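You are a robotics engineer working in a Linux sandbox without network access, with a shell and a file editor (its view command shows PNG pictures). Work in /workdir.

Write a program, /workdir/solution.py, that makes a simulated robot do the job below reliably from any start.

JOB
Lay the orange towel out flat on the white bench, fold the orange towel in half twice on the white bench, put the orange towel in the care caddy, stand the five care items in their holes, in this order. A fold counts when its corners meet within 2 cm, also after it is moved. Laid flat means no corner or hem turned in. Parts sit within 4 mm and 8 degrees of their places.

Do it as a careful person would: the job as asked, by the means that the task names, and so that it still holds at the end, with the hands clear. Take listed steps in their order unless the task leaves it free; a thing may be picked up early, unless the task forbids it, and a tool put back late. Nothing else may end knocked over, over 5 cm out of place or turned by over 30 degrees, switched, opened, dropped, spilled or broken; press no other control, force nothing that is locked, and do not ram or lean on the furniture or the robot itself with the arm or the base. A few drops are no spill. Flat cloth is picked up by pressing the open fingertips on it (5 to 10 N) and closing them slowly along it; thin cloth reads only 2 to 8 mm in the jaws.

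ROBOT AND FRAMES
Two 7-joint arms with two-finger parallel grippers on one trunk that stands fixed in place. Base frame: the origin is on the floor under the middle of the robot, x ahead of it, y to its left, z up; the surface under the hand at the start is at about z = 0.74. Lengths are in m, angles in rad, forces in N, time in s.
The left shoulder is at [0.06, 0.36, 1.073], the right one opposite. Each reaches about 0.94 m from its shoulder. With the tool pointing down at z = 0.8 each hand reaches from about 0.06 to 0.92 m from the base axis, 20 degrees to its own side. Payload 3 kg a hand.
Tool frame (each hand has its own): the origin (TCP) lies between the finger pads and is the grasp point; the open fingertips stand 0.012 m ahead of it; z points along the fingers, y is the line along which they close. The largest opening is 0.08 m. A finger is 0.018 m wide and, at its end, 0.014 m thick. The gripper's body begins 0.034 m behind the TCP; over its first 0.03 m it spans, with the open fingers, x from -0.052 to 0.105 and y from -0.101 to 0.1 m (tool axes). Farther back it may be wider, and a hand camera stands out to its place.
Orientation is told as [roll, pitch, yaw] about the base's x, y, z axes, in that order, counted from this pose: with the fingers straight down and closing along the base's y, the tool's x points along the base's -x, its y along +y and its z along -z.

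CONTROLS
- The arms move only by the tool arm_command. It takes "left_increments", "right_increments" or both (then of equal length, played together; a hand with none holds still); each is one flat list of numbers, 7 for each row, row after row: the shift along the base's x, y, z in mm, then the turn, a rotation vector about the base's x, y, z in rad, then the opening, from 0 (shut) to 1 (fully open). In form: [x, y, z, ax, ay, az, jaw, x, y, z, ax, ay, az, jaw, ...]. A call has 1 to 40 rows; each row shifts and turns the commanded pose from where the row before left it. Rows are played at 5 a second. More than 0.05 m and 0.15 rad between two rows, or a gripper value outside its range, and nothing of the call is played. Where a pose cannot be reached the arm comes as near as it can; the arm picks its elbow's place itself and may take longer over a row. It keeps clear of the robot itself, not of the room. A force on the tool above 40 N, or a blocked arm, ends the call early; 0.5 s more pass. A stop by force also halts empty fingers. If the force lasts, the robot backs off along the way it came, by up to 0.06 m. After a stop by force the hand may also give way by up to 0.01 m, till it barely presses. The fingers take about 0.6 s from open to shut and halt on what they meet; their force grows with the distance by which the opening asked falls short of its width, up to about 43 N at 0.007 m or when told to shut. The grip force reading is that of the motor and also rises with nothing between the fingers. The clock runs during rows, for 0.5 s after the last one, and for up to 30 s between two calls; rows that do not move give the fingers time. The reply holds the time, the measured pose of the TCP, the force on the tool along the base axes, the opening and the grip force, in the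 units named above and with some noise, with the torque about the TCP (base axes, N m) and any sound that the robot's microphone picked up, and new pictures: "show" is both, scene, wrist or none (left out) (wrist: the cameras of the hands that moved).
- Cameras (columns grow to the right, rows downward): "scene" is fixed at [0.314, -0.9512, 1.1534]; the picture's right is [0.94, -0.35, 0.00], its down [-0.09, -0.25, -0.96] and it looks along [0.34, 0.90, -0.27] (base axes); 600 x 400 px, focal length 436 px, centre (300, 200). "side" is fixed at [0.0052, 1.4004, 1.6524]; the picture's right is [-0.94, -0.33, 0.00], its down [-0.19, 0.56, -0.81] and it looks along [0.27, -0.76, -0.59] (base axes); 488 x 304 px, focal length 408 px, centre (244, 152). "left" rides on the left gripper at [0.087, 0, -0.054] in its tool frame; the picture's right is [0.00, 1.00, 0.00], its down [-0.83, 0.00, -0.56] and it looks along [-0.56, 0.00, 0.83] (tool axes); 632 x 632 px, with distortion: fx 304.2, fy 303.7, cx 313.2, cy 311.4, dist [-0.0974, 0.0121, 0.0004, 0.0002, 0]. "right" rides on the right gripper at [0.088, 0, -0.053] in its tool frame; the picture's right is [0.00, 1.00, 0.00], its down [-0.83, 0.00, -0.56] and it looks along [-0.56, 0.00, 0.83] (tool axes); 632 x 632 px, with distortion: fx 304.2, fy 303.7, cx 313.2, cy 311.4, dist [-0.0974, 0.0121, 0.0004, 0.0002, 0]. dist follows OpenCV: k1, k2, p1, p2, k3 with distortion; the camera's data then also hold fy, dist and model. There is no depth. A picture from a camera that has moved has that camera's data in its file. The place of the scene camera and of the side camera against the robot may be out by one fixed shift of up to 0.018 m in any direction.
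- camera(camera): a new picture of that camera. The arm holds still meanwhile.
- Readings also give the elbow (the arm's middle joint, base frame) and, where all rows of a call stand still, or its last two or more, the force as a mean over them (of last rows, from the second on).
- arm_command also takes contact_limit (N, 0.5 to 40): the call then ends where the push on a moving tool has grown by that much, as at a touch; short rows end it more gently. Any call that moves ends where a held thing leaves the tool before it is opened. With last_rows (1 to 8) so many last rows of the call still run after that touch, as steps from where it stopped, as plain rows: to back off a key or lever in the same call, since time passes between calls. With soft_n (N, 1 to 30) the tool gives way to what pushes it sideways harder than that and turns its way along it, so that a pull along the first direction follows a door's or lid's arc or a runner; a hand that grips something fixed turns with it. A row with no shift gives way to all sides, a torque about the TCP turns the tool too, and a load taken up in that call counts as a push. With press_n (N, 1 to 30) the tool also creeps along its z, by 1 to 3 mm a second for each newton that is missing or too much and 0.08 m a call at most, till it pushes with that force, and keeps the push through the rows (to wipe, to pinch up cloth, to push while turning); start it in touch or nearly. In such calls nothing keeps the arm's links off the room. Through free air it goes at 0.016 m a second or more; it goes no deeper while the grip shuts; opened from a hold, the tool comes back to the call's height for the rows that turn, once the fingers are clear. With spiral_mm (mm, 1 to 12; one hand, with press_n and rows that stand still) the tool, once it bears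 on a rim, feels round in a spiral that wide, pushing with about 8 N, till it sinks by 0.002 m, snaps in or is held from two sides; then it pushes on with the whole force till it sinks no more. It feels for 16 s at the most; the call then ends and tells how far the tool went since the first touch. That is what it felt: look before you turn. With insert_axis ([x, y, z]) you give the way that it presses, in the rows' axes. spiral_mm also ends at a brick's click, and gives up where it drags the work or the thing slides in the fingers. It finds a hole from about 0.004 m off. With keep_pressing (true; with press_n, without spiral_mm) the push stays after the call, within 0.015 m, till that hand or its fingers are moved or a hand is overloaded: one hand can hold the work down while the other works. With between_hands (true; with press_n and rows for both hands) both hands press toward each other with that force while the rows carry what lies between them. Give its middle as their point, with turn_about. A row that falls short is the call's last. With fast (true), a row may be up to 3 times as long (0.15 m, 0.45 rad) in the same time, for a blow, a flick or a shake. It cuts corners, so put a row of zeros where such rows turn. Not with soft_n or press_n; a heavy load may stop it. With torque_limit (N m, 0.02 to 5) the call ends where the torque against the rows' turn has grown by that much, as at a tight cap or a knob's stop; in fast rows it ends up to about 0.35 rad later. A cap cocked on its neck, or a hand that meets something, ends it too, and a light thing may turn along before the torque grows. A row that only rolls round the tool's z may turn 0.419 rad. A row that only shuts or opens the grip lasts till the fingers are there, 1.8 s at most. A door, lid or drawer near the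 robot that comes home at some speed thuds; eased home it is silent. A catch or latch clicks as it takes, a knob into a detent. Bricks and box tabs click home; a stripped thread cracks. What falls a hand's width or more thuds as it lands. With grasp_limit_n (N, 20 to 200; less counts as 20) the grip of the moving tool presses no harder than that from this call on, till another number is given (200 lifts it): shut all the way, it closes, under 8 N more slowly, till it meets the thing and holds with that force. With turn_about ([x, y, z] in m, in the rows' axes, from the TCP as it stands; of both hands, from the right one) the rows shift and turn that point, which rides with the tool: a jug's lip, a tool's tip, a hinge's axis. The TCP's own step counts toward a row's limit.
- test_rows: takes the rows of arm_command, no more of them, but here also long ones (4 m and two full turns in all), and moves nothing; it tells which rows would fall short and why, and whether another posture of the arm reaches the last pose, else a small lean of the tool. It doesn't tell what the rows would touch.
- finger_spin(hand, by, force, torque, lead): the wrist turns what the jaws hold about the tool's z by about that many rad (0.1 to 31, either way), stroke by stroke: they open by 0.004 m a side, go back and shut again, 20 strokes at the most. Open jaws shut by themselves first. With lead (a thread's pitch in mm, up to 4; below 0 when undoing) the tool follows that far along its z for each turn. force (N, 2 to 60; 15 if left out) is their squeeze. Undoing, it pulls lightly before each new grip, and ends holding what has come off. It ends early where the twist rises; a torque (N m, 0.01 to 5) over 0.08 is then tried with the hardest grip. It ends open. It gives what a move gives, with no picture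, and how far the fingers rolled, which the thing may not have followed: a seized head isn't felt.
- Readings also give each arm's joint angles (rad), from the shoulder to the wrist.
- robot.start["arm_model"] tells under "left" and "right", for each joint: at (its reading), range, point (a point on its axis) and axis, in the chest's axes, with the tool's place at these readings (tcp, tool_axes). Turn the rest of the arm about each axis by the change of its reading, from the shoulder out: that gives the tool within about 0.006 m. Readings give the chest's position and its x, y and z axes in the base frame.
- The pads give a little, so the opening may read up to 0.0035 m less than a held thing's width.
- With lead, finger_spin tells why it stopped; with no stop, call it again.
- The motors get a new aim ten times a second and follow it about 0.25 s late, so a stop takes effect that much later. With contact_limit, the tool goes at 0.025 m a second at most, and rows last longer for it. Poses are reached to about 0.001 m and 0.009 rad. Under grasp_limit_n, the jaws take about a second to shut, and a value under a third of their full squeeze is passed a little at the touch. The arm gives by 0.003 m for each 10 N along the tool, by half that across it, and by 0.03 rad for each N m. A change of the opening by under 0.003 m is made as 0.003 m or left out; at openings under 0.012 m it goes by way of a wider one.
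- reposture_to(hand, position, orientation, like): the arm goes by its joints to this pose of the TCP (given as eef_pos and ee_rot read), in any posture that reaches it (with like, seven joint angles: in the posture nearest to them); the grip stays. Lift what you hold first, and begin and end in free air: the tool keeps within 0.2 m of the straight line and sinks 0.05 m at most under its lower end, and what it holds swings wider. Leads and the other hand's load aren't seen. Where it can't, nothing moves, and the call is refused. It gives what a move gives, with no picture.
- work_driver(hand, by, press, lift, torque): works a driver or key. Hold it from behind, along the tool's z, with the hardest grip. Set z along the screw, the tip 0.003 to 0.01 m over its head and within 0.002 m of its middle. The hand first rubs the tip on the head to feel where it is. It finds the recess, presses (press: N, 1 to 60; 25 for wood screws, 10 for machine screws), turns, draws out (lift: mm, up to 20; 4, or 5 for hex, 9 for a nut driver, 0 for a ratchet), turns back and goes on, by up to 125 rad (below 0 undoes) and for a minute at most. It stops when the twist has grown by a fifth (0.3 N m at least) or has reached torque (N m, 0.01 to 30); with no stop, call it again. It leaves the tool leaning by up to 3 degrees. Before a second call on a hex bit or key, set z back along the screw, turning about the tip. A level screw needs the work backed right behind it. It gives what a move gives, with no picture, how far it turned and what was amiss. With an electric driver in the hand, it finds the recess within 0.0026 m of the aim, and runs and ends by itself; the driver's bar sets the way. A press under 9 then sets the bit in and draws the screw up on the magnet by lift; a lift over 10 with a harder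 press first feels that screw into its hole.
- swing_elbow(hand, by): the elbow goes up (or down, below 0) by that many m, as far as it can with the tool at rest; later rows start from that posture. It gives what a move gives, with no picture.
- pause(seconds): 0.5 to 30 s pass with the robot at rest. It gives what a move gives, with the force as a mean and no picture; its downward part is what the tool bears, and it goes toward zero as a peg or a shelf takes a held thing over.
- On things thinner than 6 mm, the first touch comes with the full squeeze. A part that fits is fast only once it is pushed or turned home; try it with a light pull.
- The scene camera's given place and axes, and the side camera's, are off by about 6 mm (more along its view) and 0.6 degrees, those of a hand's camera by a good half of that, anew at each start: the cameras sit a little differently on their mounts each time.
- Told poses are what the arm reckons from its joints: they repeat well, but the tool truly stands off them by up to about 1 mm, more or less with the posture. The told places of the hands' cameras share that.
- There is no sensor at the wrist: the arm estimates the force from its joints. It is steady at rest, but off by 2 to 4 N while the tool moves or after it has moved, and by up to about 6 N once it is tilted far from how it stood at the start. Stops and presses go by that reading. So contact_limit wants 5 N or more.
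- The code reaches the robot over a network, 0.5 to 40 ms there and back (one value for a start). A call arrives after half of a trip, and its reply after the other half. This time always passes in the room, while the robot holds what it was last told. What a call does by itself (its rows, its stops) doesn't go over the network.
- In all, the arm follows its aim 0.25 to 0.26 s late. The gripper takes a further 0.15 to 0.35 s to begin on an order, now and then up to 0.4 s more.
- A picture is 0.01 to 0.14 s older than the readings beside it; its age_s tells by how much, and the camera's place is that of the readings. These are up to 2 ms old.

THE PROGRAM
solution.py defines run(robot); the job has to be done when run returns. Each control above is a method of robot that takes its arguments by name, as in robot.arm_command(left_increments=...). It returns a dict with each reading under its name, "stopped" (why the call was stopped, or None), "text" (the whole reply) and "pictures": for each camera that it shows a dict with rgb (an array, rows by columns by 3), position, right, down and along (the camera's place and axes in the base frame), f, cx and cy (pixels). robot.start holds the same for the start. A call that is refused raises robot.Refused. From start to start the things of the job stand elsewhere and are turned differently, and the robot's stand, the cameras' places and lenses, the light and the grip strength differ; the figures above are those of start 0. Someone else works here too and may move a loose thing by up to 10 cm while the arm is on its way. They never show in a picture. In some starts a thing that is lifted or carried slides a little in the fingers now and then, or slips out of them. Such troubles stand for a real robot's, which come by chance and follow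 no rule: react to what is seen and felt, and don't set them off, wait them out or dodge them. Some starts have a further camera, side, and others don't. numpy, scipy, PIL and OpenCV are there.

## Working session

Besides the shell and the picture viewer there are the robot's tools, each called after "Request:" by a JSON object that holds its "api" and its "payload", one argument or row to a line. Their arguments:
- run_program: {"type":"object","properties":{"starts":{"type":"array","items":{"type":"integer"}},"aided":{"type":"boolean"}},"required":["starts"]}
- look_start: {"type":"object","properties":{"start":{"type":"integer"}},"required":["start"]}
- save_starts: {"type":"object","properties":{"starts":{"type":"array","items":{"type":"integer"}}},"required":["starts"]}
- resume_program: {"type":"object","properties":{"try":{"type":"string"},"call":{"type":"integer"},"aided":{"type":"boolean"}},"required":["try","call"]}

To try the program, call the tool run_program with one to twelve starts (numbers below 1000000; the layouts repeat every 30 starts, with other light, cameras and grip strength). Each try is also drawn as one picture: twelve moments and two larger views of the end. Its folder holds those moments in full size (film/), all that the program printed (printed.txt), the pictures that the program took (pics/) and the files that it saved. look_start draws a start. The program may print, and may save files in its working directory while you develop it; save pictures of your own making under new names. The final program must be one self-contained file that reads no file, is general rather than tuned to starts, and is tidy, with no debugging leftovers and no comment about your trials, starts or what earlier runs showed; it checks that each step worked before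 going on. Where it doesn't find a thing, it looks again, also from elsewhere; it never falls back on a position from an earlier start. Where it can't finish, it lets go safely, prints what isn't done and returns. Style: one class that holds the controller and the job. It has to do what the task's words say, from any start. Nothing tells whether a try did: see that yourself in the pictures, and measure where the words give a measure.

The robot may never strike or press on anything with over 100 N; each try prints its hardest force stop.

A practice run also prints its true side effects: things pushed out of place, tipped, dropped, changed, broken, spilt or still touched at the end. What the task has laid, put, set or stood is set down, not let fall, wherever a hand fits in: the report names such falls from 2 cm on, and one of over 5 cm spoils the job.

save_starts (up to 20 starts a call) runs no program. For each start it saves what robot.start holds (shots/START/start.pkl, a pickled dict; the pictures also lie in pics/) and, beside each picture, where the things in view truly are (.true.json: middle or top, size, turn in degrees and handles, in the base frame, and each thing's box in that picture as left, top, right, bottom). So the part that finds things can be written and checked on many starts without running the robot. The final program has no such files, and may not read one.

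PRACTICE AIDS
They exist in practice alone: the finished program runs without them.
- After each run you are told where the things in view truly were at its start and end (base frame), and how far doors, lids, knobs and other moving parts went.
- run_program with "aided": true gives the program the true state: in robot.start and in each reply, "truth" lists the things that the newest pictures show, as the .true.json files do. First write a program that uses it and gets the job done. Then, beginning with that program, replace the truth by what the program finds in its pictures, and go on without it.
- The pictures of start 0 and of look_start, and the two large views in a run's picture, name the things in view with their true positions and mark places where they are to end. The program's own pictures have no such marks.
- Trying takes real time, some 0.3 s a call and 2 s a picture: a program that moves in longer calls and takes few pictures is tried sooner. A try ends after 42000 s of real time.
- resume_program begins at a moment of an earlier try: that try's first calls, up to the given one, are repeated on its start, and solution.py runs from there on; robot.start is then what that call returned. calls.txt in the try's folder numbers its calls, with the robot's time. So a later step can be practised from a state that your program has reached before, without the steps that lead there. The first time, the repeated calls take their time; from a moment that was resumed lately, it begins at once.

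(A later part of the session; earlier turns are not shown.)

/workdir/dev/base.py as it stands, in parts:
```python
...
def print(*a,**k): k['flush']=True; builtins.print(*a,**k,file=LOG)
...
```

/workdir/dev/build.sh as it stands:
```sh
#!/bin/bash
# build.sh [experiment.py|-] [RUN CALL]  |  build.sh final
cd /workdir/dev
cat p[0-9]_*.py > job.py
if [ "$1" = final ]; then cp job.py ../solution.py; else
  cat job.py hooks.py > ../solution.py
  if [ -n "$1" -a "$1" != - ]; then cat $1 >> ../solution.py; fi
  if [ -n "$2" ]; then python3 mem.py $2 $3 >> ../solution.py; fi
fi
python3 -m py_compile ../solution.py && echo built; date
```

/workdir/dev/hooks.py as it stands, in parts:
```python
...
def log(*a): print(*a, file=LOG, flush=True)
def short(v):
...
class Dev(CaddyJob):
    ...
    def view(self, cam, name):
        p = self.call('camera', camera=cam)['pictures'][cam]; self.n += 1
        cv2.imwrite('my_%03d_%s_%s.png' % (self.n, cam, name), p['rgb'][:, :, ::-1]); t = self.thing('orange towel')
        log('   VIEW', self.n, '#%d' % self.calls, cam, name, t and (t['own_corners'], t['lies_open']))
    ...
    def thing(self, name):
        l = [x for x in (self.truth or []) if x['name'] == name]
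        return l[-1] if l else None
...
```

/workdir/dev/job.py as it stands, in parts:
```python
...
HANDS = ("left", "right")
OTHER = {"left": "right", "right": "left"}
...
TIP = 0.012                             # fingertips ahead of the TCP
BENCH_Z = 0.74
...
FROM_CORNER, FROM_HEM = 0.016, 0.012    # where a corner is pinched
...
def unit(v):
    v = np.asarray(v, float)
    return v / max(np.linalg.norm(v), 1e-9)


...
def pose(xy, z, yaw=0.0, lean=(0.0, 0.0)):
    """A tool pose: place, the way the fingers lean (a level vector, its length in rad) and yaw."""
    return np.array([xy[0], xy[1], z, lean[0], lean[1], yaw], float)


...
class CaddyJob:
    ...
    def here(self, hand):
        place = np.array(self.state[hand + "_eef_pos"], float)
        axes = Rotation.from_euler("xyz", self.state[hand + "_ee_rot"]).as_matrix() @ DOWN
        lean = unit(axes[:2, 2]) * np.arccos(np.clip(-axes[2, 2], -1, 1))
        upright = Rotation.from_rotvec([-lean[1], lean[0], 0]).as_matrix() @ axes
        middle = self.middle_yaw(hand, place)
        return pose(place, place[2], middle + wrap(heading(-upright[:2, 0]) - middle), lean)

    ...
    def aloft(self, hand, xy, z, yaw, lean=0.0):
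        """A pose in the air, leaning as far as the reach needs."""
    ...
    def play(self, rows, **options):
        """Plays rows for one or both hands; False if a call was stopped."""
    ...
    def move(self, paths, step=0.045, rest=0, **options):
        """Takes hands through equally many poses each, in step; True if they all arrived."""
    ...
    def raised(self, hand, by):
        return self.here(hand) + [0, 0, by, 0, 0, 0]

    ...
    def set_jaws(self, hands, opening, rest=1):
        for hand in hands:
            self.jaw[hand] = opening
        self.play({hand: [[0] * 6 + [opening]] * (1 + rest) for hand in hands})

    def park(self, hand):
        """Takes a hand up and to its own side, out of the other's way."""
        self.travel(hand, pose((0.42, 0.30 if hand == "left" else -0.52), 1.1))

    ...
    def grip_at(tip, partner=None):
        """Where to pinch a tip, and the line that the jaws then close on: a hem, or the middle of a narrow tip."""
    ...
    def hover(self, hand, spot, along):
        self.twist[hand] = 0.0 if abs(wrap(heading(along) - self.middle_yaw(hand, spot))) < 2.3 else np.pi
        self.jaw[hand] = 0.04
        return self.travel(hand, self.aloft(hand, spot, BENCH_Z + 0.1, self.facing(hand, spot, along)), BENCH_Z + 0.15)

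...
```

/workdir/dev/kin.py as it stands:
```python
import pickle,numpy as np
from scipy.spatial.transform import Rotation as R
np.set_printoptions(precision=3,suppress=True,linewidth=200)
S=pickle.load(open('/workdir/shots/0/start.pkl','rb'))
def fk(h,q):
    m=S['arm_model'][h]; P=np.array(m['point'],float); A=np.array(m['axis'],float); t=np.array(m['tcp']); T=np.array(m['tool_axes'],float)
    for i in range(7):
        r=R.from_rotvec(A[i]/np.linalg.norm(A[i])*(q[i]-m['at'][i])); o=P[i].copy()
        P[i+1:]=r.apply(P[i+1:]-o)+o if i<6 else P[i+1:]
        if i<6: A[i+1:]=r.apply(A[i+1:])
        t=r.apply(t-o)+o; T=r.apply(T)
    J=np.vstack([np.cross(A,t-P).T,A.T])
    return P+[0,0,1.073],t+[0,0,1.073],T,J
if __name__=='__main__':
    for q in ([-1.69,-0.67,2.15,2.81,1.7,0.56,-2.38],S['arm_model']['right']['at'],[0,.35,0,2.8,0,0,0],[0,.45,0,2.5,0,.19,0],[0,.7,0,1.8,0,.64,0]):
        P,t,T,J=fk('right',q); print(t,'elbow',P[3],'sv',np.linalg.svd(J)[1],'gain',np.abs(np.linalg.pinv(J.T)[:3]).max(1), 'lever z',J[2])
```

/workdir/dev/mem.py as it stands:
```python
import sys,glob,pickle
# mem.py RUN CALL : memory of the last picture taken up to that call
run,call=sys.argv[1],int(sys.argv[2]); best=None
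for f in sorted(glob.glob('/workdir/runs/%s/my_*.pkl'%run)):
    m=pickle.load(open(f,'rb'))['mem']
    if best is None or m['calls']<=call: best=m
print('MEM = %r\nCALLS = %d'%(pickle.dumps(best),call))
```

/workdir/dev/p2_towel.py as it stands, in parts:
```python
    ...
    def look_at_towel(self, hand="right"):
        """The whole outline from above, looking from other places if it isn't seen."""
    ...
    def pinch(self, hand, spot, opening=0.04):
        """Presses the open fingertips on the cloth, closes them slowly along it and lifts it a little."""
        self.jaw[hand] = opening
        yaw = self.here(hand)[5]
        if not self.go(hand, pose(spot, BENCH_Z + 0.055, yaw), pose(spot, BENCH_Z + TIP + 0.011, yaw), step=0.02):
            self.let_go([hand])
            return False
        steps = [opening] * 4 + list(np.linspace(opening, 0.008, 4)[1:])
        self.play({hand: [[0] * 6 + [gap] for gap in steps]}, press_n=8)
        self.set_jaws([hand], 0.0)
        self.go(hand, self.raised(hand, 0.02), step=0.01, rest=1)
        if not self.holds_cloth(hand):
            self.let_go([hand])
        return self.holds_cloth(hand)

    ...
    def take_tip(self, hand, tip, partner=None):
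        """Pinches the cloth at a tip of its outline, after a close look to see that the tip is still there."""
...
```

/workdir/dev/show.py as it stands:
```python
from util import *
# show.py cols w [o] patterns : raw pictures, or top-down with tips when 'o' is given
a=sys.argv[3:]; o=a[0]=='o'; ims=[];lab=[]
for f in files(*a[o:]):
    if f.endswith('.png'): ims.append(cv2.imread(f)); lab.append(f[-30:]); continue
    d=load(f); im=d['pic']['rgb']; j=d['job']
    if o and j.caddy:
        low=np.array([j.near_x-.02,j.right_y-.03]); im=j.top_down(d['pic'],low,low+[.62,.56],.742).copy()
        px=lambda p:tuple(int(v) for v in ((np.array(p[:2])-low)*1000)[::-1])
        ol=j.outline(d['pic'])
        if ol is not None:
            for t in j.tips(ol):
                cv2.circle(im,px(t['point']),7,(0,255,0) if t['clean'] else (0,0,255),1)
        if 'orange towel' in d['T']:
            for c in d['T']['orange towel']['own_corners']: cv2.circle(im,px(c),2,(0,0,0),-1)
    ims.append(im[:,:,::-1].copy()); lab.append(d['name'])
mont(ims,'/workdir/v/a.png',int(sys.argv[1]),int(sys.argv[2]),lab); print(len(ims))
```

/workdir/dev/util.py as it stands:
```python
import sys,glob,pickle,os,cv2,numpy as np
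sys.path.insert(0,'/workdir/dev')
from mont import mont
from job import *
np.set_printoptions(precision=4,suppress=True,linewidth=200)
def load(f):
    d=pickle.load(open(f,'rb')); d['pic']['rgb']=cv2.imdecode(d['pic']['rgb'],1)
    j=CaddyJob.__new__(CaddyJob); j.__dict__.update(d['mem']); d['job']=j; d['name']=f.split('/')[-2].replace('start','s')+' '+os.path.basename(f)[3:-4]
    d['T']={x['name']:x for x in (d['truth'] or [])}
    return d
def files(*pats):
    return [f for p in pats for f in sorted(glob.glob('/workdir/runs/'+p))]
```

```bash
cd /workdir/dev; sed -i 's/press_n=8)/press_n=5)/' p2_towel.py; tail -22 ../runs/015_start13/log.txt | cut -c1-200 | grep -v TEXT | tail -9
cat > e12.py <<'E'
def corners_now(job, cam='scene', name='x'):
    job.view(cam, name)
    return np.array(job.thing('orange towel')['own_corners'])
def experiment(job):
    outline = job.look_at_towel()
    tips = [t for t in job.tips(outline) if t['angle'] < 125]
    tips.sort(key=lambda t: t['point'][0])
    near = dict(zip(('right', 'left'), sorted(tips[:2], key=lambda t: t['point'][1])))
    far = dict(zip(('right', 'left'), sorted(tips[2:], key=lambda t: t['point'][1])))
    log(short(near), short(far))
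    for h in HANDS[::-1]:
        job.take_tip(h, far[h], far[OTHER[h]]['point'])
    corners_now(job, 'scene', 'held')
    at = {h: job.here(h) for h in HANDS}
    flap = 0.028
    way = unit(sum(near[h]['point'] - far[h]['point'] for h in HANDS))
    goal = {h: near[h]['point'] - flap * way + FROM_CORNER * unit(near[OTHER[h]]['point'] - near[h]['point']) for h in HANDS}
    def path(h, pts):
        return [job.aloft(h, at[h][:2] + s * (goal[h] - at[h][:2]), BENCH_Z + TIP + z, at[h][5]) for s, z in pts]
    job.move({h: path(h, [(0.15, 0.06), (0.5, 0.10)]) for h in HANDS}, step=0.02)
    corners_now(job, 'scene', 'mid')
    job.move({h: path(h, [(0.85, 0.05), (1, 0.02)]) for h in HANDS}, step=0.02)
    corners_now(job, 'scene', 'end'); job.view('left', 'end'); job.view('right', 'end')
    job.move({h: path(h, [(1, 0.007)]) for h in HANDS}, step=0.02)
    job.set_jaws(HANDS, 0.025)
    corners_now(job, 'scene', 'open'); job.view('left', 'open'); job.view('right', 'open')
    for k in range(3):
        job.move({h: [job.here(h) + np.r_[0.015 * way, 0, 0, 0, 0]] for h in HANDS}, step=0.012)
        corners_now(job, 'right', 'sw%d' % k)
    job.move({h: [job.raised(h, 0.08)] for h in HANDS}, step=0.02)
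    job.view('left', 'up'); job.view('right', 'up')
    job.park('left'); job.look_at_towel(); corners_now(job, 'scene', 'done')
E
./build.sh e12.py 015_start13 73
```

```text
      #69 t=165.7 l[ 0.324 -0.213  0.757  0.007  0.002 -1.567] F[0.3, -0.4, 1.2] w0.0246 g0 r[ 0.326 -0.556  0.756  0.002 -0.     1.565] F[0.6, -0.3, -1.4] w0.0246 g0 
      #70 t=168.6 l[ 0.28  -0.214  0.84  -0.003 -0.002 -1.565] F[0.0, -1.4, -1.4] w0.0246 g0 r[ 0.28  -0.556  0.84  -0.059  0.049  1.565] F[0.4, -0.8, -2.4] w0.0246 g0 
< open_out None t=169 #70 real=365
      #71 t=172.3 l[ 0.42   0.3    1.099  0.     0.    -0.007] F[-0.5, -1.5, -0.8] w0.0246 g0 
      #72 t=175.9 r[ 0.52  -0.408  1.209 -0.293 -0.001 -0.007] F[-1.2, -0.3, -1.2] w0.0798 g0 
   PIC 15 #73 right lay_flat ([[0.303, -0.198, 0.75], [0.589, -0.198, 0.741], [0.588, -0.592, 0.754], [0.306, -0.576, 0.754]], 0.98)
< flat_corners (tip[ 0.297 -0.574] a96 f0.7 l0.293/0.389, tip[ 0.586 -0.592] a84 f0.8 l0.392/0.293, tip[ 0.587 -0.197] a92 f0.4 l0.293/0.392, tip[ 0.297 -0.193] a91 f0.1 l0.386/0.290)
< lay_flat (tip[ 0.297 -0.574] a96 f0.7 l0.293/0.389, tip[ 0.586 -0.592] a84 f0.8 l0.392/0.293, tip[ 0.587 -0.197] a92 f0.4 l0.293/0.392, tip[ 0.297 -0.193] a91 f0.1 l0.386/0.290) t=176 #73 real=370
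END {mount: {left: [-0.002  0.002  0.006], right: [0.001 0.002 0.002]}, near_x: 0.2350, right_y: -0.6030, caddy: {middle: [ 0.444 -0.045], along: [1. 0.]}}
built
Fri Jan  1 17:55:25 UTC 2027
```

Request:
{"api": "resume_program", "payload": {
  "try": "015_start13",
  "call": 73,
  "aided": true
}}

```text
start 13: the program ran to its end; ended at 216 s after 37 calls; force stops 0; side effects: none; picture: runs/018_start13/film.png
truly, at the start (base frame, m): orange towel middle [0.525, -0.383, 0.76], its own corners [[0.595, -0.49, 0.743], [0.531, -0.451, 0.741], [0.456, -0.201, 0.741], [0.512, -0.395, 0.741]], 28% lying open; white bench top [0.64, -0.021, 0.74], turned 90.0 degrees; care caddy top [0.415, -0.046, 0.744], turned 90.0 degrees; green solution bottle middle [0.492, 0.149, 0.794], turned -90.0 degrees; mini whitener bottle middle [0.285, 0.151, 0.788], turned 26.0 degrees; round dauber brush middle [0.552, 0.149, 0.79], turned -90.0 degrees; suede eraser middle [0.428, 0.149, 0.779], turned -90.0 degrees; cedar block middle [0.366, 0.149, 0.775], turned -90.0 degrees; stock board middle [0.43, 0.149, 0.744], turned -90.0 degrees; care caddy middle [0.445, -0.046, 0.758], turned -90.0 degrees; folded grey shorts middle [0.436, 0.379, 0.764], turned -89.0 degrees; blue work shorts middle [0.862, 0.333, 0.768], its own corners (two of the hem, then the upper outer ends) [[0.907, 0.286, 0.741], [0.894, 0.394, 0.741], [0.912, 0.384, 0.764], [0.95, 0.332, 0.743]], the middle of its top edge [0.869, 0.423, 0.776], 24% lying open; folded black shorts middle [0.428, 0.376, 0.748], turned -91.0 degrees
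truly, at the end (base frame, m): orange towel middle [0.408, -0.42, 0.746], its own corners [[0.328, -0.203, 0.751], [0.589, -0.321, 0.741], [0.296, -0.568, 0.755], [0.302, -0.593, 0.755]], 64% lying open; white bench top [0.64, -0.021, 0.74], turned 90.0 degrees; care caddy top [0.415, -0.046, 0.744], turned 90.0 degrees; green solution bottle middle [0.492, 0.149, 0.794], turned -90.0 degrees; mini whitener bottle middle [0.285, 0.151, 0.788], turned 26.0 degrees; round dauber brush middle [0.552, 0.149, 0.79], turned -90.0 degrees; suede eraser middle [0.428, 0.149, 0.779], turned -90.0 degrees; cedar block middle [0.366, 0.149, 0.775], turned -90.0 degrees; folded grey shorts middle [0.436, 0.379, 0.764], turned -89.0 degrees; folded black shorts middle [0.428, 0.376, 0.748], turned -91.0 degrees; stock board middle [0.43, 0.149, 0.744], turned -90.0 degrees
```

```bash
cd /workdir/dev; d=$(ls -d ../runs/0*| tail -1); cut -c1-160 $d/log.txt | sed 's/ F\[[^]]*\]//g; s/ Q .*//' | grep -v "^>" ; python3 show.py 5 380 "$(basename $d)/my_*"
```

```text
      #74 t=176.7 r[ 0.52  -0.408  1.21  -0.3    0.001  0.005] w0.0798 g0 
   PIC 1 #75 right experiment ([[0.303, -0.198, 0.75], [0.589, -0.198, 0.741], [0.588, -0.592, 0.754], [0.306, -0.576, 0.754]], 0.98)
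{right: tip[ 0.297 -0.574] a97 f0.8 l0.293/0.389, left: tip[ 0.297 -0.194] a91 f0.1 l0.386/0.293} {right: tip[ 0.586 -0.593] a84 f0.7 l0.392/0.293, left: tip[ 0
      #76 t=180.5 r[ 0.574 -0.577  0.84   0.     0.     1.552] w0.0396 g0 
   PIC 2 #77 right take_tip ([[0.303, -0.198, 0.75], [0.589, -0.198, 0.741], [0.588, -0.592, 0.754], [0.306, -0.576, 0.754]], 0.98)
      #78 t=182.0 r[ 0.576 -0.575  0.763 -0.    -0.002  1.55 ] w0.0396 g0 
      #79 t=186.4 r[ 0.577 -0.574  0.754  0.005 -0.007  1.555] w0.0084 g6 {'press_n': 5}
      #80 t=192.1 r[ 0.577 -0.574  0.754  0.005 -0.007  1.555] w0.0084 g7 
      #81 t=193.4 r[ 0.576 -0.574  0.771  0.004 -0.005  1.555] w0.0018 g25 
< pinch True w=0.0018 t=193 #81 real=689
< take_tip True t=193 #81 real=689
      #82 t=196.9 l[ 0.576 -0.214  0.841  0.043 -0.046 -1.556] w0.0405 g0 
   PIC 3 #83 left take_tip ([[0.311, -0.205, 0.751], [0.598, -0.212, 0.741], [0.576, -0.59, 0.775], [0.322, -0.592, 0.754]], 0.95)
   PIC 4 #84 left take_tip ([[0.311, -0.205, 0.751], [0.598, -0.212, 0.741], [0.576, -0.59, 0.775], [0.322, -0.592, 0.754]], 0.95)
   PIC 5 #85 left take_tip ([[0.311, -0.205, 0.751], [0.598, -0.212, 0.741], [0.576, -0.59, 0.775], [0.322, -0.592, 0.754]], 0.95)
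< take_tip False t=197 #85 real=709
   VIEW 6 #86 scene held ([[0.311, -0.205, 0.751], [0.598, -0.212, 0.741], [0.576, -0.59, 0.775], [0.322, -0.592, 0.754]], 0.95)
      #87 t=199.1 l[ 0.451 -0.212  0.852  0.003  0.005 -1.553] w0.0405 g0 r[ 0.45  -0.567  0.851  0.005  0.002  1.553] w0.0
   VIEW 7 #88 scene mid ([[0.317, -0.203, 0.751], [0.602, -0.252, 0.741], [0.45, -0.583, 0.854], [0.322, -0.592, 0.754]], 0.75)
      #89 t=201.5 l[ 0.326 -0.21   0.771  0.    -0.002 -1.56 ] w0.0405 g0 r[ 0.325 -0.558  0.772 -0.003 -0.004  1.555] w0.
   VIEW 8 #90 scene end ([[0.328, -0.202, 0.751], [0.59, -0.319, 0.741], [0.325, -0.574, 0.775], [0.308, -0.593, 0.754]], 0.64)
   VIEW 9 #91 left end ([[0.328, -0.202, 0.751], [0.59, -0.319, 0.741], [0.325, -0.574, 0.775], [0.308, -0.593, 0.754]], 0.64)
   VIEW 10 #92 right end ([[0.328, -0.202, 0.751], [0.59, -0.319, 0.741], [0.325, -0.574, 0.775], [0.308, -0.593, 0.754]], 0.64)
      #93 t=202.3 l[ 0.326 -0.211  0.759 -0.002 -0.004 -1.56 ] w0.0405 g0 r[ 0.325 -0.559  0.76   0.002  0.004  1.555] w0.0
      #94 t=203.6 l[ 0.326 -0.211  0.759 -0.002 -0.002 -1.56 ] w0.0246 g0 r[ 0.325 -0.559  0.759  0.002  0.004  1.555] w0.
   VIEW 11 #95 scene open ([[0.327, -0.203, 0.75], [0.589, -0.321, 0.741], [0.311, -0.575, 0.766], [0.304, -0.594, 0.754]], 0.64)
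   VIEW 12 #96 left open ([[0.327, -0.203, 0.75], [0.589, -0.321, 0.741], [0.311, -0.575, 0.766], [0.304, -0.594, 0.754]], 0.64)
   VIEW 13 #97 right open ([[0.327, -0.203, 0.75], [0.589, -0.321, 0.741], [0.311, -0.575, 0.766], [0.304, -0.594, 0.754]], 0.64)
      #98 t=204.6 l[ 0.31  -0.21   0.76   0.    -0.002 -1.56 ] w0.0246 g0 r[ 0.31  -0.559  0.759  0.002  0.003  1.557] w0
   VIEW 14 #99 right sw0 ([[0.324, -0.203, 0.745], [0.589, -0.321, 0.741], [0.3, -0.572, 0.759], [0.303, -0.594, 0.755]], 0.64)
      #100 t=205.5 l[ 0.295 -0.21   0.76   0.    -0.004 -1.56 ] w0.0246 g0 r[ 0.296 -0.558  0.759  0.002  0.003  1.557] w
   VIEW 15 #101 right sw1 ([[0.325, -0.203, 0.746], [0.589, -0.321, 0.741], [0.295, -0.569, 0.752], [0.302, -0.594, 0.754]], 0.64)
      #102 t=206.5 l[ 0.281 -0.209  0.76   0.    -0.004 -1.56 ] w0.0246 g0 r[ 0.28  -0.557  0.76   0.002  0.003  1.555] w0.
   VIEW 16 #103 right sw2 ([[0.328, -0.203, 0.751], [0.589, -0.321, 0.741], [0.292, -0.565, 0.746], [0.3, -0.591, 0.755]], 0.64)
      #104 t=208.1 l[ 0.281 -0.209  0.839 -0.002 -0.002 -1.56 ] w0.0246 g0 r[ 0.28  -0.557  0.839  0.002 -0.002  1.557] w0
   VIEW 17 #105 left up ([[0.328, -0.203, 0.751], [0.589, -0.321, 0.741], [0.296, -0.568, 0.755], [0.302, -0.593, 0.755]], 0.64)
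   VIEW 18 #106 right up ([[0.328, -0.203, 0.751], [0.589, -0.321, 0.741], [0.296, -0.568, 0.755], [0.302, -0.593, 0.755]], 0.64)
      #107 t=211.7 l[ 0.419  0.299  1.1    0.    -0.007 -0.   ] w0.0246 g0 
      #108 t=215.6 r[ 0.519 -0.407  1.21  -0.299 -0.001 -0.006] w0.0798 g0 
   PIC 19 #109 right experiment ([[0.328, -0.203, 0.751], [0.589, -0.321, 0.741], [0.296, -0.568, 0.755], [0.302, -0.593, 0.755]], 0.64)
   VIEW 20 #110 scene done ([[0.328, -0.203, 0.751], [0.589, -0.321, 0.741], [0.296, -0.568, 0.755], [0.302, -0.593, 0.755]], 0.64)
END {mount: {left: [-0.002  0.002  0.006], right: [0.001 0.002 0.002]}, near_x: 0.2350, right_y: -0.6030, caddy: {middle: [ 0.444 -0.045], along: [1. 0.]}}
20
```

View /workdir/v/a.png

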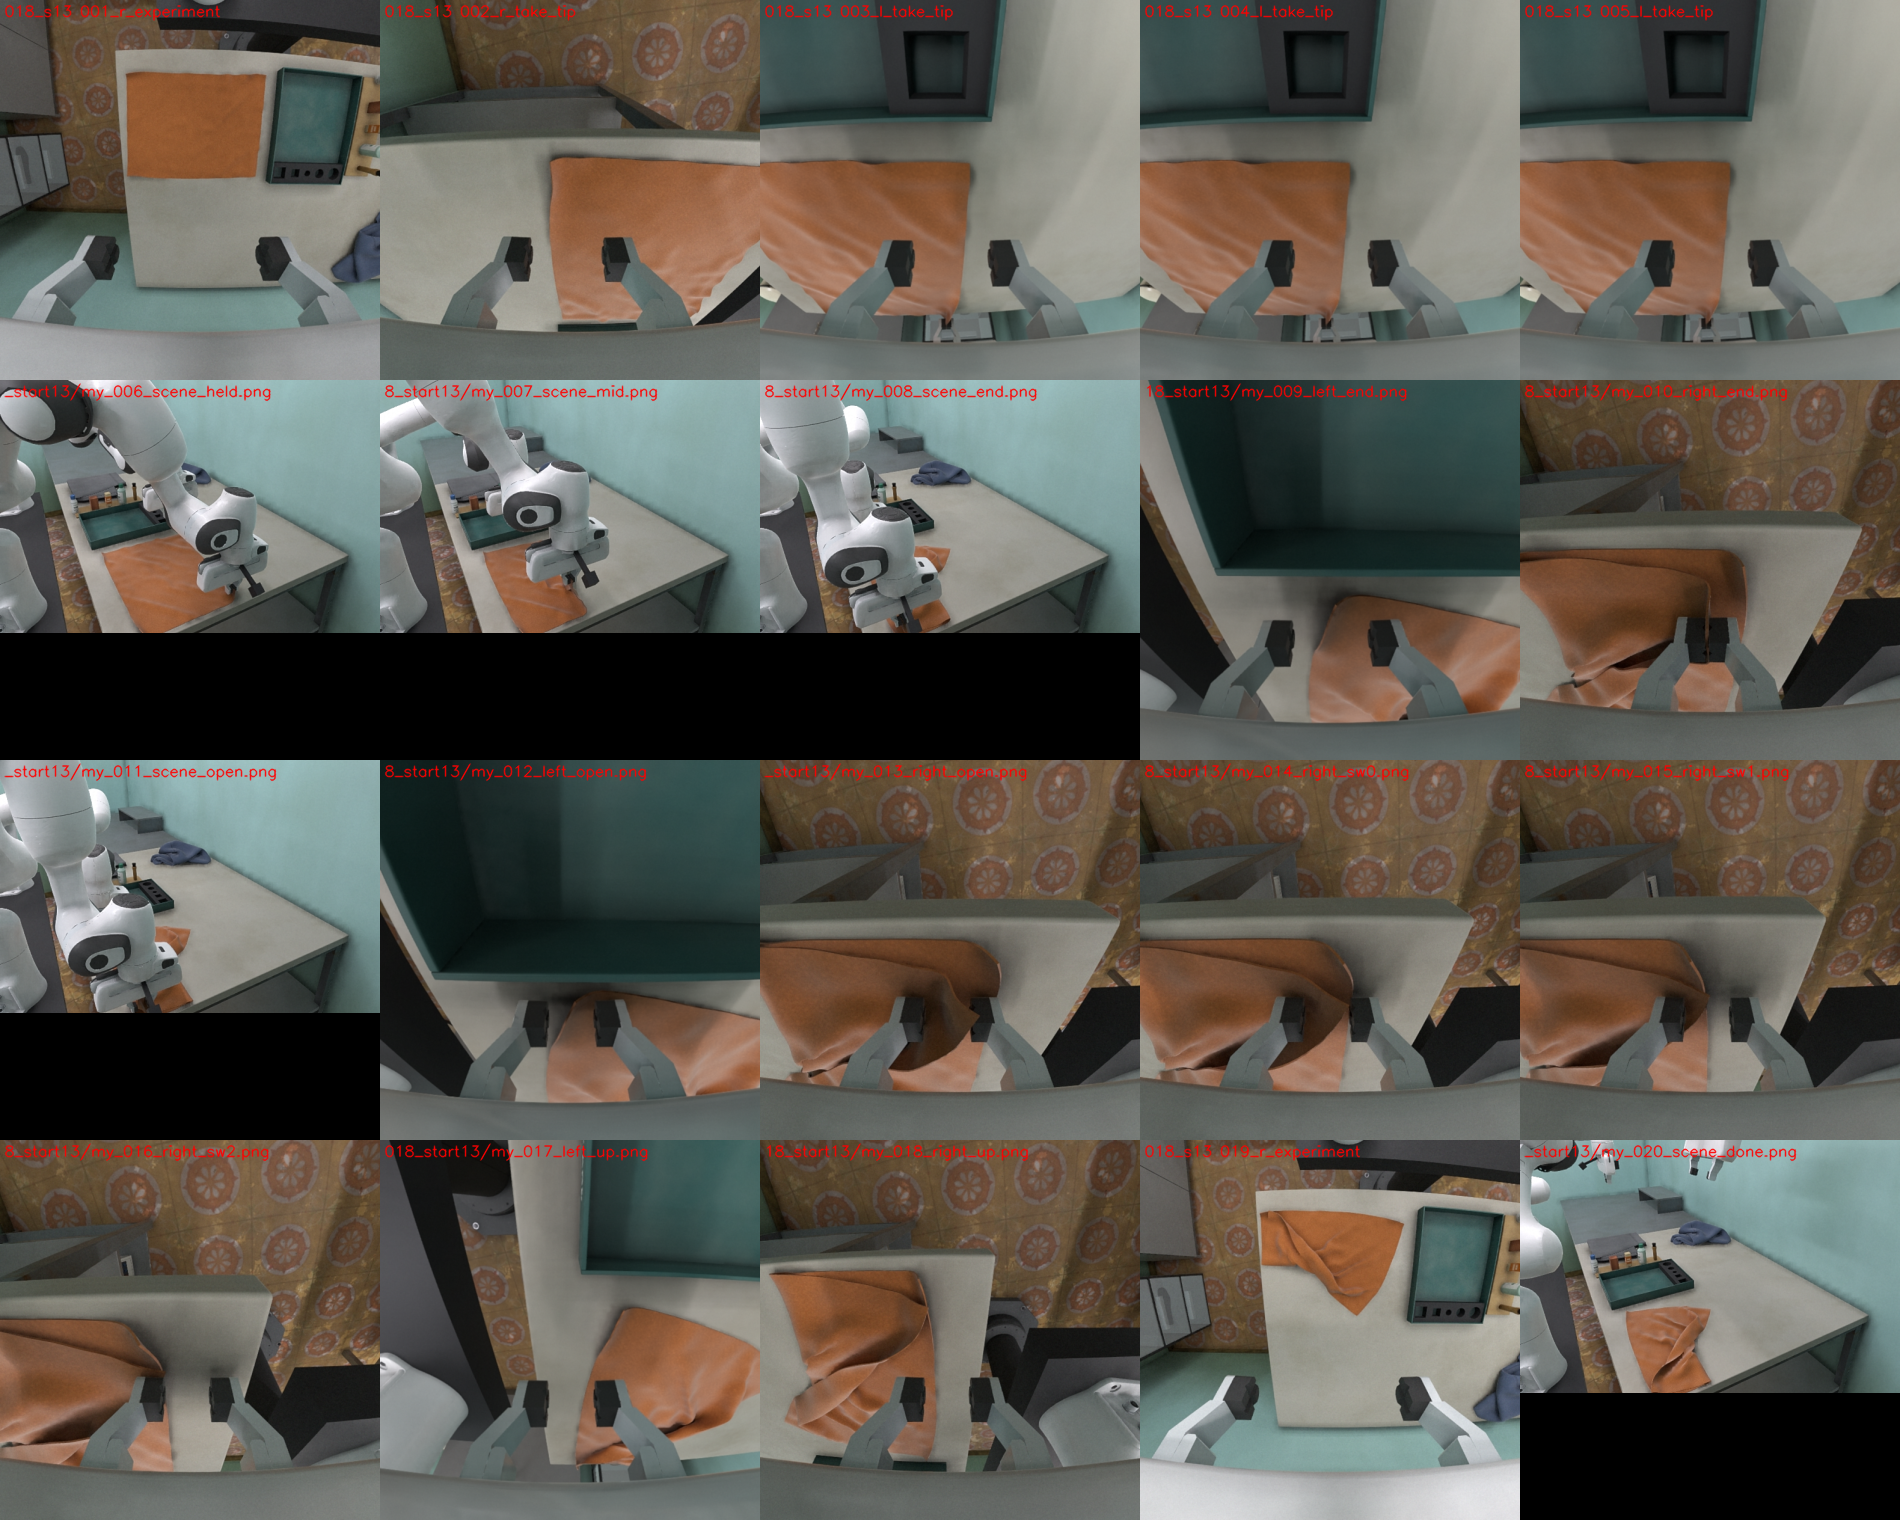

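```bash
cd /workdir/dev; cat > e12.py <<'E'
def cn(job, cam='scene', name='x'):
    job.view(cam, name)
def pinch_both(job, spots, opening=0.04, press=5):
    hands = list(spots)
    for h in hands: job.jaw[h] = opening
    job.move({h: [pose(spots[h], BENCH_Z + z, job.here(h)[5]) for z in (0.055, TIP + 0.011)] for h in hands}, step=0.02)
    steps = [opening] * 4 + list(np.linspace(opening, 0.008, 4)[1:])
    job.play({h: [[0] * 6 + [gap] for gap in steps] for h in hands}, press_n=press)
    job.set_jaws(hands, 0.0)
    job.move({h: [job.raised(h, 0.012)] for h in hands}, step=0.01, rest=1)
def experiment(job):
    outline = job.look_at_towel()
    tips = [t for t in job.tips(outline) if t['angle'] < 125]
    tips.sort(key=lambda t: t['point'][0])
    near = dict(zip(('right', 'left'), sorted(tips[:2], key=lambda t: t['point'][1])))
    far = dict(zip(('right', 'left'), sorted(tips[2:], key=lambda t: t['point'][1])))
    src, dst = near, far
    spots = {}
    for h in HANDS[::-1]:
        spots[h], along = job.grip_at(src[h], src[OTHER[h]]['point'])
        job.hover(h, spots[h], along)
    pinch_both(job, spots)
    cn(job, 'right', 'held')
    at = {h: job.here(h) for h in HANDS}
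    flap = 0.028
    way = unit(sum(dst[h]['point'] - src[h]['point'] for h in HANDS))
    shift = -0.02 * way
    goal = {h: dst[h]['point'] + shift - flap * way + FROM_CORNER * unit(dst[OTHER[h]]['point'] - dst[h]['point']) for h in HANDS}
    def path(h, pts):
        return [job.aloft(h, at[h][:2] + s * (goal[h] - at[h][:2]), BENCH_Z + TIP + z, at[h][5]) for s, z in pts]
    job.move({h: path(h, [(0.15, 0.06), (0.5, 0.11)]) for h in HANDS}, step=0.02)
    cn(job, 'scene', 'mid')
    job.move({h: path(h, [(0.8, 0.07), (0.9, 0.04)]) for h in HANDS}, step=0.02)
    cn(job, 'left', 'pre'); cn(job, 'right', 'pre')
    job.move({h: path(h, [(1, 0.012)]) for h in HANDS}, step=0.02)
    cn(job, 'left', 'end'); cn(job, 'right', 'end')
    job.move({h: path(h, [(1, 0.007)]) for h in HANDS}, step=0.02)
    job.set_jaws(HANDS, 0.025)
    cn(job, 'right', 'open')
    job.move({h: [job.here(h) + np.r_[0.04 * way, 0, 0, 0, 0]] for h in HANDS}, step=0.012)
    job.move({h: [job.aloft(h, job.here(h), 0.84, job.here(h)[5])] for h in HANDS}, step=0.02)
    cn(job, 'left', 'up'); cn(job, 'right', 'up')
    job.park('left'); job.look_at_towel()
E
./build.sh e12.py 015_start13 73
cat > last.sh <<'E'
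#!/bin/bash
# last.sh [regex] : log of the newest run, shortened
d=$(ls -d /workdir/runs/0*| tail -1); sed 's/ F\[[^]]*\]//g; s/ Q .*//; s/real=[0-9]*//; s/   */ /g' $d/log.txt | grep -E "${1:-.}" | cut -c1-${2:-170}
E
chmod +x last.sh
```

```text
built
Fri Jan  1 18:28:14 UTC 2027
```

Request:
{"api": "resume_program", "payload": {
  "try": "015_start13",
  "call": 73,
  "aided": true
}}

```text
start 13: the program ran to its end; ended at 211 s after 27 calls; force stops 1, the hardest at 43 N; side effects: none; picture: runs/019_start13/film.png
truly, at the start (base frame, m): orange towel middle [0.525, -0.383, 0.76], its own corners [[0.595, -0.49, 0.743], [0.531, -0.451, 0.741], [0.456, -0.201, 0.741], [0.512, -0.395, 0.741]], 28% lying open; white bench top [0.64, -0.021, 0.74], turned 90.0 degrees; care caddy top [0.415, -0.046, 0.744], turned 90.0 degrees; green solution bottle middle [0.492, 0.149, 0.794], turned -90.0 degrees; mini whitener bottle middle [0.285, 0.151, 0.788], turned 26.0 degrees; round dauber brush middle [0.552, 0.149, 0.79], turned -90.0 degrees; suede eraser middle [0.428, 0.149, 0.779], turned -90.0 degrees; cedar block middle [0.366, 0.149, 0.775], turned -90.0 degrees; stock board middle [0.43, 0.149, 0.744], turned -90.0 degrees; care caddy middle [0.445, -0.046, 0.758], turned -90.0 degrees; folded grey shorts middle [0.436, 0.379, 0.764], turned -89.0 degrees; blue work shorts middle [0.862, 0.333, 0.768], its own corners (two of the hem, then the upper outer ends) [[0.907, 0.286, 0.741], [0.894, 0.394, 0.741], [0.912, 0.384, 0.764], [0.95, 0.332, 0.743]], the middle of its top edge [0.869, 0.423, 0.776], 24% lying open; folded black shorts middle [0.428, 0.376, 0.748], turned -91.0 degrees
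truly, at the end (base frame, m): orange towel middle [0.505, -0.396, 0.743], its own corners [[0.554, -0.199, 0.743], [0.587, -0.199, 0.741], [0.598, -0.591, 0.752], [0.551, -0.592, 0.743]], 57% lying open; white bench top [0.64, -0.021, 0.74], turned 90.0 degrees; care caddy top [0.415, -0.046, 0.744], turned 90.0 degrees; green solution bottle middle [0.492, 0.149, 0.794], turned -90.0 degrees; mini whitener bottle middle [0.285, 0.151, 0.788], turned 26.0 degrees; round dauber brush middle [0.552, 0.149, 0.79], turned -90.0 degrees; suede eraser middle [0.428, 0.149, 0.779], turned -90.0 degrees; cedar block middle [0.366, 0.149, 0.775], turned -90.0 degrees; folded grey shorts middle [0.436, 0.379, 0.764], turned -89.0 degrees; folded black shorts middle [0.428, 0.376, 0.748], turned -91.0 degrees; stock board middle [0.43, 0.149, 0.744], turned -90.0 degrees
```

```bash
cd /workdir/dev; ./last.sh; d=$(ls -d ../runs/0*| tail -1); python3 show.py 5 330 "$(basename $d)/my_00[2-9]*" "$(basename $d)/my_01*"
```

```text
 #74 t=176.7 r[ 0.52 -0.408 1.21 -0.3 0.001 0.005] w0.0798 g0 
 PIC 1 #75 right experiment ([[0.303, -0.198, 0.75], [0.589, -0.198, 0.741], [0.588, -0.592, 0.754], [0.306, -0.576, 0.754]], 0.98)
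 #76 t=180.5 r[ 0.308 -0.557 0.841 0. -0.005 1.651] w0.0396 g0 
 #77 t=184.2 l[ 0.31 -0.209 0.84 0.004 0. -1.569] w0.0405 g0 
 #78 t=185.7 l[ 0.308 -0.21 0.763 0.004 -0. -1.571] w0.0405 g0 r[ 0.307 -0.558 0.763 0.003 0.004 1.648] w0.0396 g0 
 #79 t=189.9 l[ 0.308 -0.21 0.754 -0.002 0.003 -1.569] w0.0078 g0 r[ 0.307 -0.557 0.754 0.003 0.004 1.65 ] w0.0072 g0 {'press_n': 5}
 TEXT ['stopped in row 7 (right hand): the force on the tool passed its limit at 43 N (the readings are from after the stop); the commanded pose is now the measured one']
 #80 t=191.2 l[ 0.308 -0.21 0.755 -0.002 0.003 -1.569] w0.0018 g22 r[ 0.308 -0.558 0.754 0.005 0.004 1.648] w0.0018 g24 
 #81 t=192.3 l[ 0.308 -0.21 0.766 -0.002 0.003 -1.569] w0.0018 g22 r[ 0.307 -0.558 0.765 0.003 0.004 1.648] w0.0018 g24 
 VIEW 2 #82 right held ([[0.308, -0.197, 0.765], [0.588, -0.197, 0.741], [0.585, -0.591, 0.754], [0.309, -0.574, 0.766]], 0.96)
 #83 t=194.5 l[ 0.424 -0.211 0.862 0.002 -0.002 -1.569] w0.0018 g22 r[ 0.423 -0.566 0.862 0.003 0.002 1.65 ] w0.0018 g24 
 VIEW 3 #84 scene mid ([[0.424, -0.198, 0.862], [0.588, -0.198, 0.741], [0.589, -0.59, 0.754], [0.424, -0.583, 0.862]], 0.64)
 #85 t=196.5 l[ 0.517 -0.212 0.792 0.003 -0.002 -1.569] w0.0018 g22 r[ 0.515 -0.574 0.791 -0.002 -0.003 1.646] w0.0018 g24 
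 VIEW 4 #86 left pre ([[0.516, -0.199, 0.792], [0.587, -0.198, 0.741], [0.591, -0.59, 0.754], [0.516, -0.591, 0.792]], 0.57)
 VIEW 5 #87 right pre ([[0.516, -0.199, 0.792], [0.587, -0.198, 0.741], [0.591, -0.59, 0.754], [0.516, -0.591, 0.792]], 0.57)
 #88 t=197.5 l[ 0.539 -0.212 0.764 -0.003 0.002 -1.569] w0.0018 g21 r[ 0.538 -0.574 0.765 0.005 0. 1.65 ] w0.0018 g24 
 VIEW 6 #89 left end ([[0.539, -0.199, 0.764], [0.587, -0.199, 0.741], [0.596, -0.59, 0.754], [0.539, -0.591, 0.765]], 0.56)
 VIEW 7 #90 right end ([[0.54, -0.199, 0.764], [0.587, -0.199, 0.741], [0.596, -0.59, 0.754], [0.539, -0.591, 0.765]], 0.56)
 #91 t=198.3 l[ 0.539 -0.212 0.759 -0.003 0.002 -1.569] w0.0018 g21 r[ 0.538 -0.576 0.759 -0.004 -0.002 1.647] w0.0018 g24 
 #92 t=199.6 l[ 0.539 -0.212 0.759 -0.003 0.002 -1.569] w0.0249 g0 r[ 0.538 -0.575 0.759 -0.004 -0.002 1.647] w0.0249 g0 
 VIEW 8 #93 right open ([[0.55, -0.202, 0.76], [0.587, -0.199, 0.741], [0.596, -0.591, 0.754], [0.55, -0.591, 0.75]], 0.57)
 #94 t=200.9 l[ 0.579 -0.213 0.759 -0.005 0.002 -1.569] w0.0249 g0 r[ 0.577 -0.576 0.758 -0.005 -0. 1.647] w0.0249 g0 
 #95 t=202.4 l[ 0.579 -0.213 0.84 0.047 -0.042 -1.57 ] w0.0249 g0 r[ 0.578 -0.577 0.841 -0.004 -0.002 1.647] w0.0249 g0 
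 VIEW 9 #96 left up ([[0.554, -0.199, 0.743], [0.587, -0.199, 0.741], [0.598, -0.591, 0.752], [0.551, -0.592, 0.743]], 0.57)
 VIEW 10 #97 right up ([[0.554, -0.199, 0.743], [0.587, -0.199, 0.741], [0.598, -0.591, 0.752], [0.551, -0.592, 0.743]], 0.57)
 #98 t=206.8 l[ 0.422 0.299 1.1 0.002 -0.004 0.003] w0.0249 g0 
 #99 t=210.5 r[ 0.52 -0.408 1.21 -0.3 -0.01 -0. ] w0.0801 g0 
 PIC 11 #100 right experiment ([[0.554, -0.199, 0.743], [0.587, -0.199, 0.741], [0.598, -0.591, 0.752], [0.551, -0.592, 0.743]], 0.57)
END {mount: {left: [-0.002 0.002 0.006], right: [0.001 0.002 0.002]}, near_x: 0.2350, right_y: -0.6030, caddy: {middle: [ 0.444 -0.045], along: [1. 0.]}}
10
```

View /workdir/v/a.png

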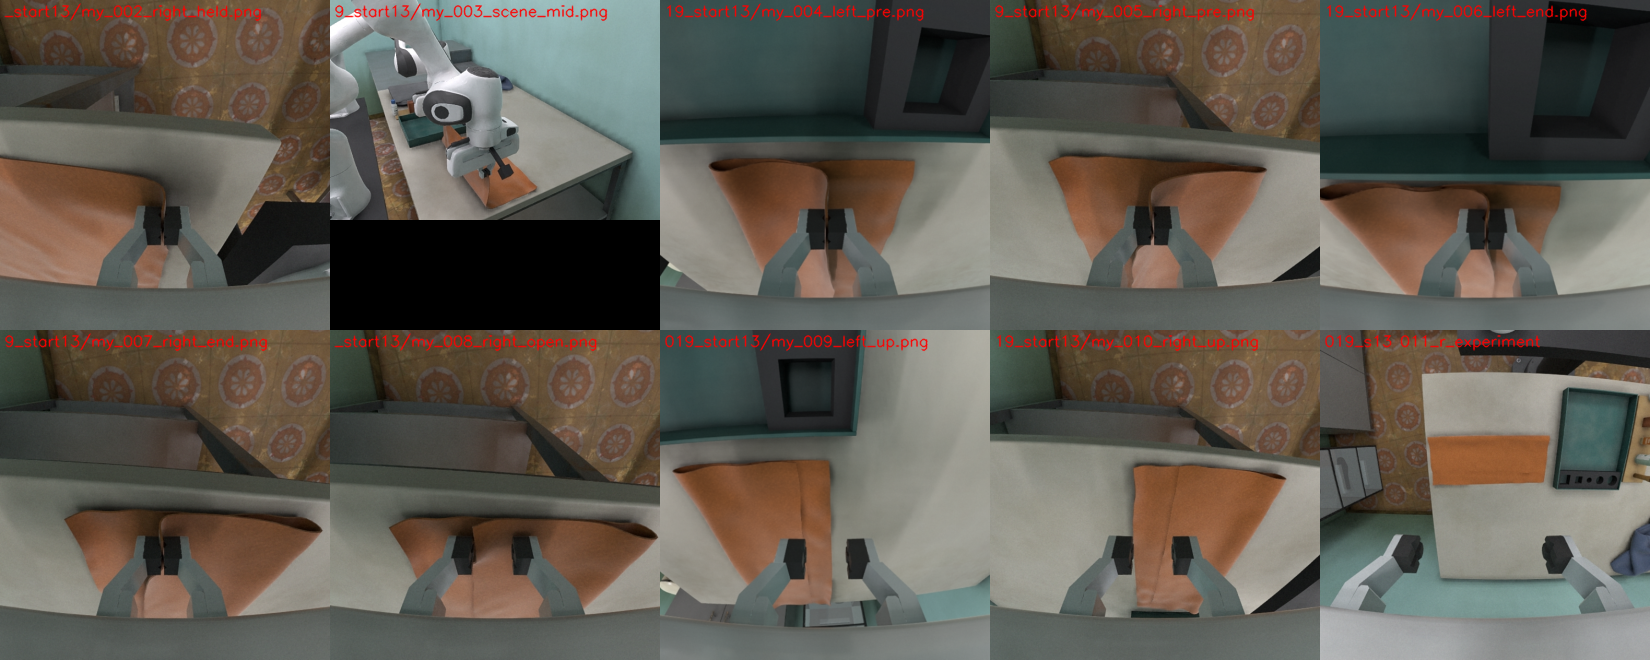

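```bash
cd /workdir/dev; grep " Q " ../runs/019_start13/log.txt | sed 's/ F\[.* Q / Q /; s/   */ /g' | cut -c1-150 | sed -n '1,5p;8p;10p;16,18p'; python3 - <<'E'
from kin import *
from scipy.optimize import least_squares
def ik(h,p,yaw,q3=0):
    A=R.from_rotvec([0,0,yaw]).as_matrix()@np.diag([-1.,1,-1])
    az=np.arctan2(p[1]-(.36 if h=='left' else -.36),p[0]-.06)
    def f(q):
        P,t,T,J=fk(h,q); return np.r_[t-p,.3*R.from_matrix(T.T@A.T).as_rotvec(),q[2]-q3]
    return least_squares(f,[az,.4,0,2.3,0,.5,0]).x
for p in ([.33,-.36],[.36,-.36],[.40,-.36],[.45,-.36],[.55,-.36],[.8,-.36]):
    q=ik('right',np.r_[p,.753],1.57); J=fk('right',q)[3]; print(p,q,'lever2',(J[2]**2).sum().round(3))
for h in ('left','right'): print(h,np.array(S['arm_model'][h]['range']).T, ik(h,np.r_[.5,.3 if h=='left' else -.36,1.1],0))
E
```

```text
 #74 t=176.7 r[ 0.52 -0.408 1.21 -0.3 0.001 0.005] Q [-1.04 -0.17 0.87 1.79 0.08 1.76 -0.2 ]
 #76 t=180.5 r[ 0.308 -0.557 0.841 0. -0.005 1.651] Q [-0.84 -0.11 0.19 2.98 0.06 0.26 -2.36]
 #77 t=184.2 l[ 0.31 -0.209 0.84 0.004 0. -1.569] Q [ 0.16 1.07 1.17 1.86 -1.15 1.09 0.23]
 #78 t=185.7 l[ 0.308 -0.21 0.763 0.004 -0. -1.571] Q [ 0.23 1.18 1.04 1.81 -1.25 1. 0.27] [-0.72 0.26 -0.02 2.92 -0.22 -0.04 -2.16]
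 #79 t=189.9 l[ 0.308 -0.21 0.754 -0.002 0.003 -1.569] Q [ 0.24 1.19 1.03 1.8 -1.25 0.99 0.26] [-0.7 0.3 -0.03 2.9 -0.22 -0.07 -2.16]
 #83 t=194.5 l[ 0.424 -0.211 0.862 0.002 -0.002 -1.569] Q [ 0.14 1.1 1.14 1.62 -1.08 1.16 -0.01] [-0.81 0.04 0.29 2.68 -0.02 0.42 -2.15]
 #88 t=197.5 l[ 0.539 -0.212 0.764 -0.003 0.002 -1.569] Q [ 0.28 1.37 1.01 1.17 -1.13 1.16 -0.27] [-0.64 0.53 0.18 2.27 -0.26 0.35 -1.88]
 #99 t=210.5 r[ 0.52 -0.408 1.21 -0.3 -0.01 -0. ] Q [-0.5 -0.12 0.39 1.79 -0. 1.75 -0.12]
[0.33, -0.36] [-0.     0.288 -0.     3.032 -0.    -0.178 -1.57 ] lever2 0.091
[0.36, -0.36] [-0.     0.299 -0.     2.952 -0.    -0.109 -1.57 ] lever2 0.114
[0.4, -0.36] [-0.     0.326  0.     2.841 -0.001 -0.025 -1.57 ] lever2 0.149
[0.45, -0.36] [ 0.     0.374  0.     2.696  0.     0.072 -1.57 ] lever2 0.199
[0.55, -0.36] [-0.     0.502  0.     2.382  0.     0.258 -1.57 ] lever2 0.318
[0.8, -0.36] [-0.     1.043 -0.     1.276 -0.     0.822 -1.57 ] lever2 0.736
left [[-2.862 -1.728 -2.862  0.105 -2.862 -0.576 -3.648]
 [ 2.862  1.728  2.862  3.037  2.862  3.124  2.077]] [ 0.135 -0.335  0.     2.352  0.     1.124  0.135]
right [[-2.862 -1.728 -2.862  0.105 -2.862 -0.576 -3.648]
 [ 2.862  1.728  2.862  3.037  2.862  3.124  2.077]] [ 0.    -0.347 -0.     2.364  0.     1.125  0.   ]
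```

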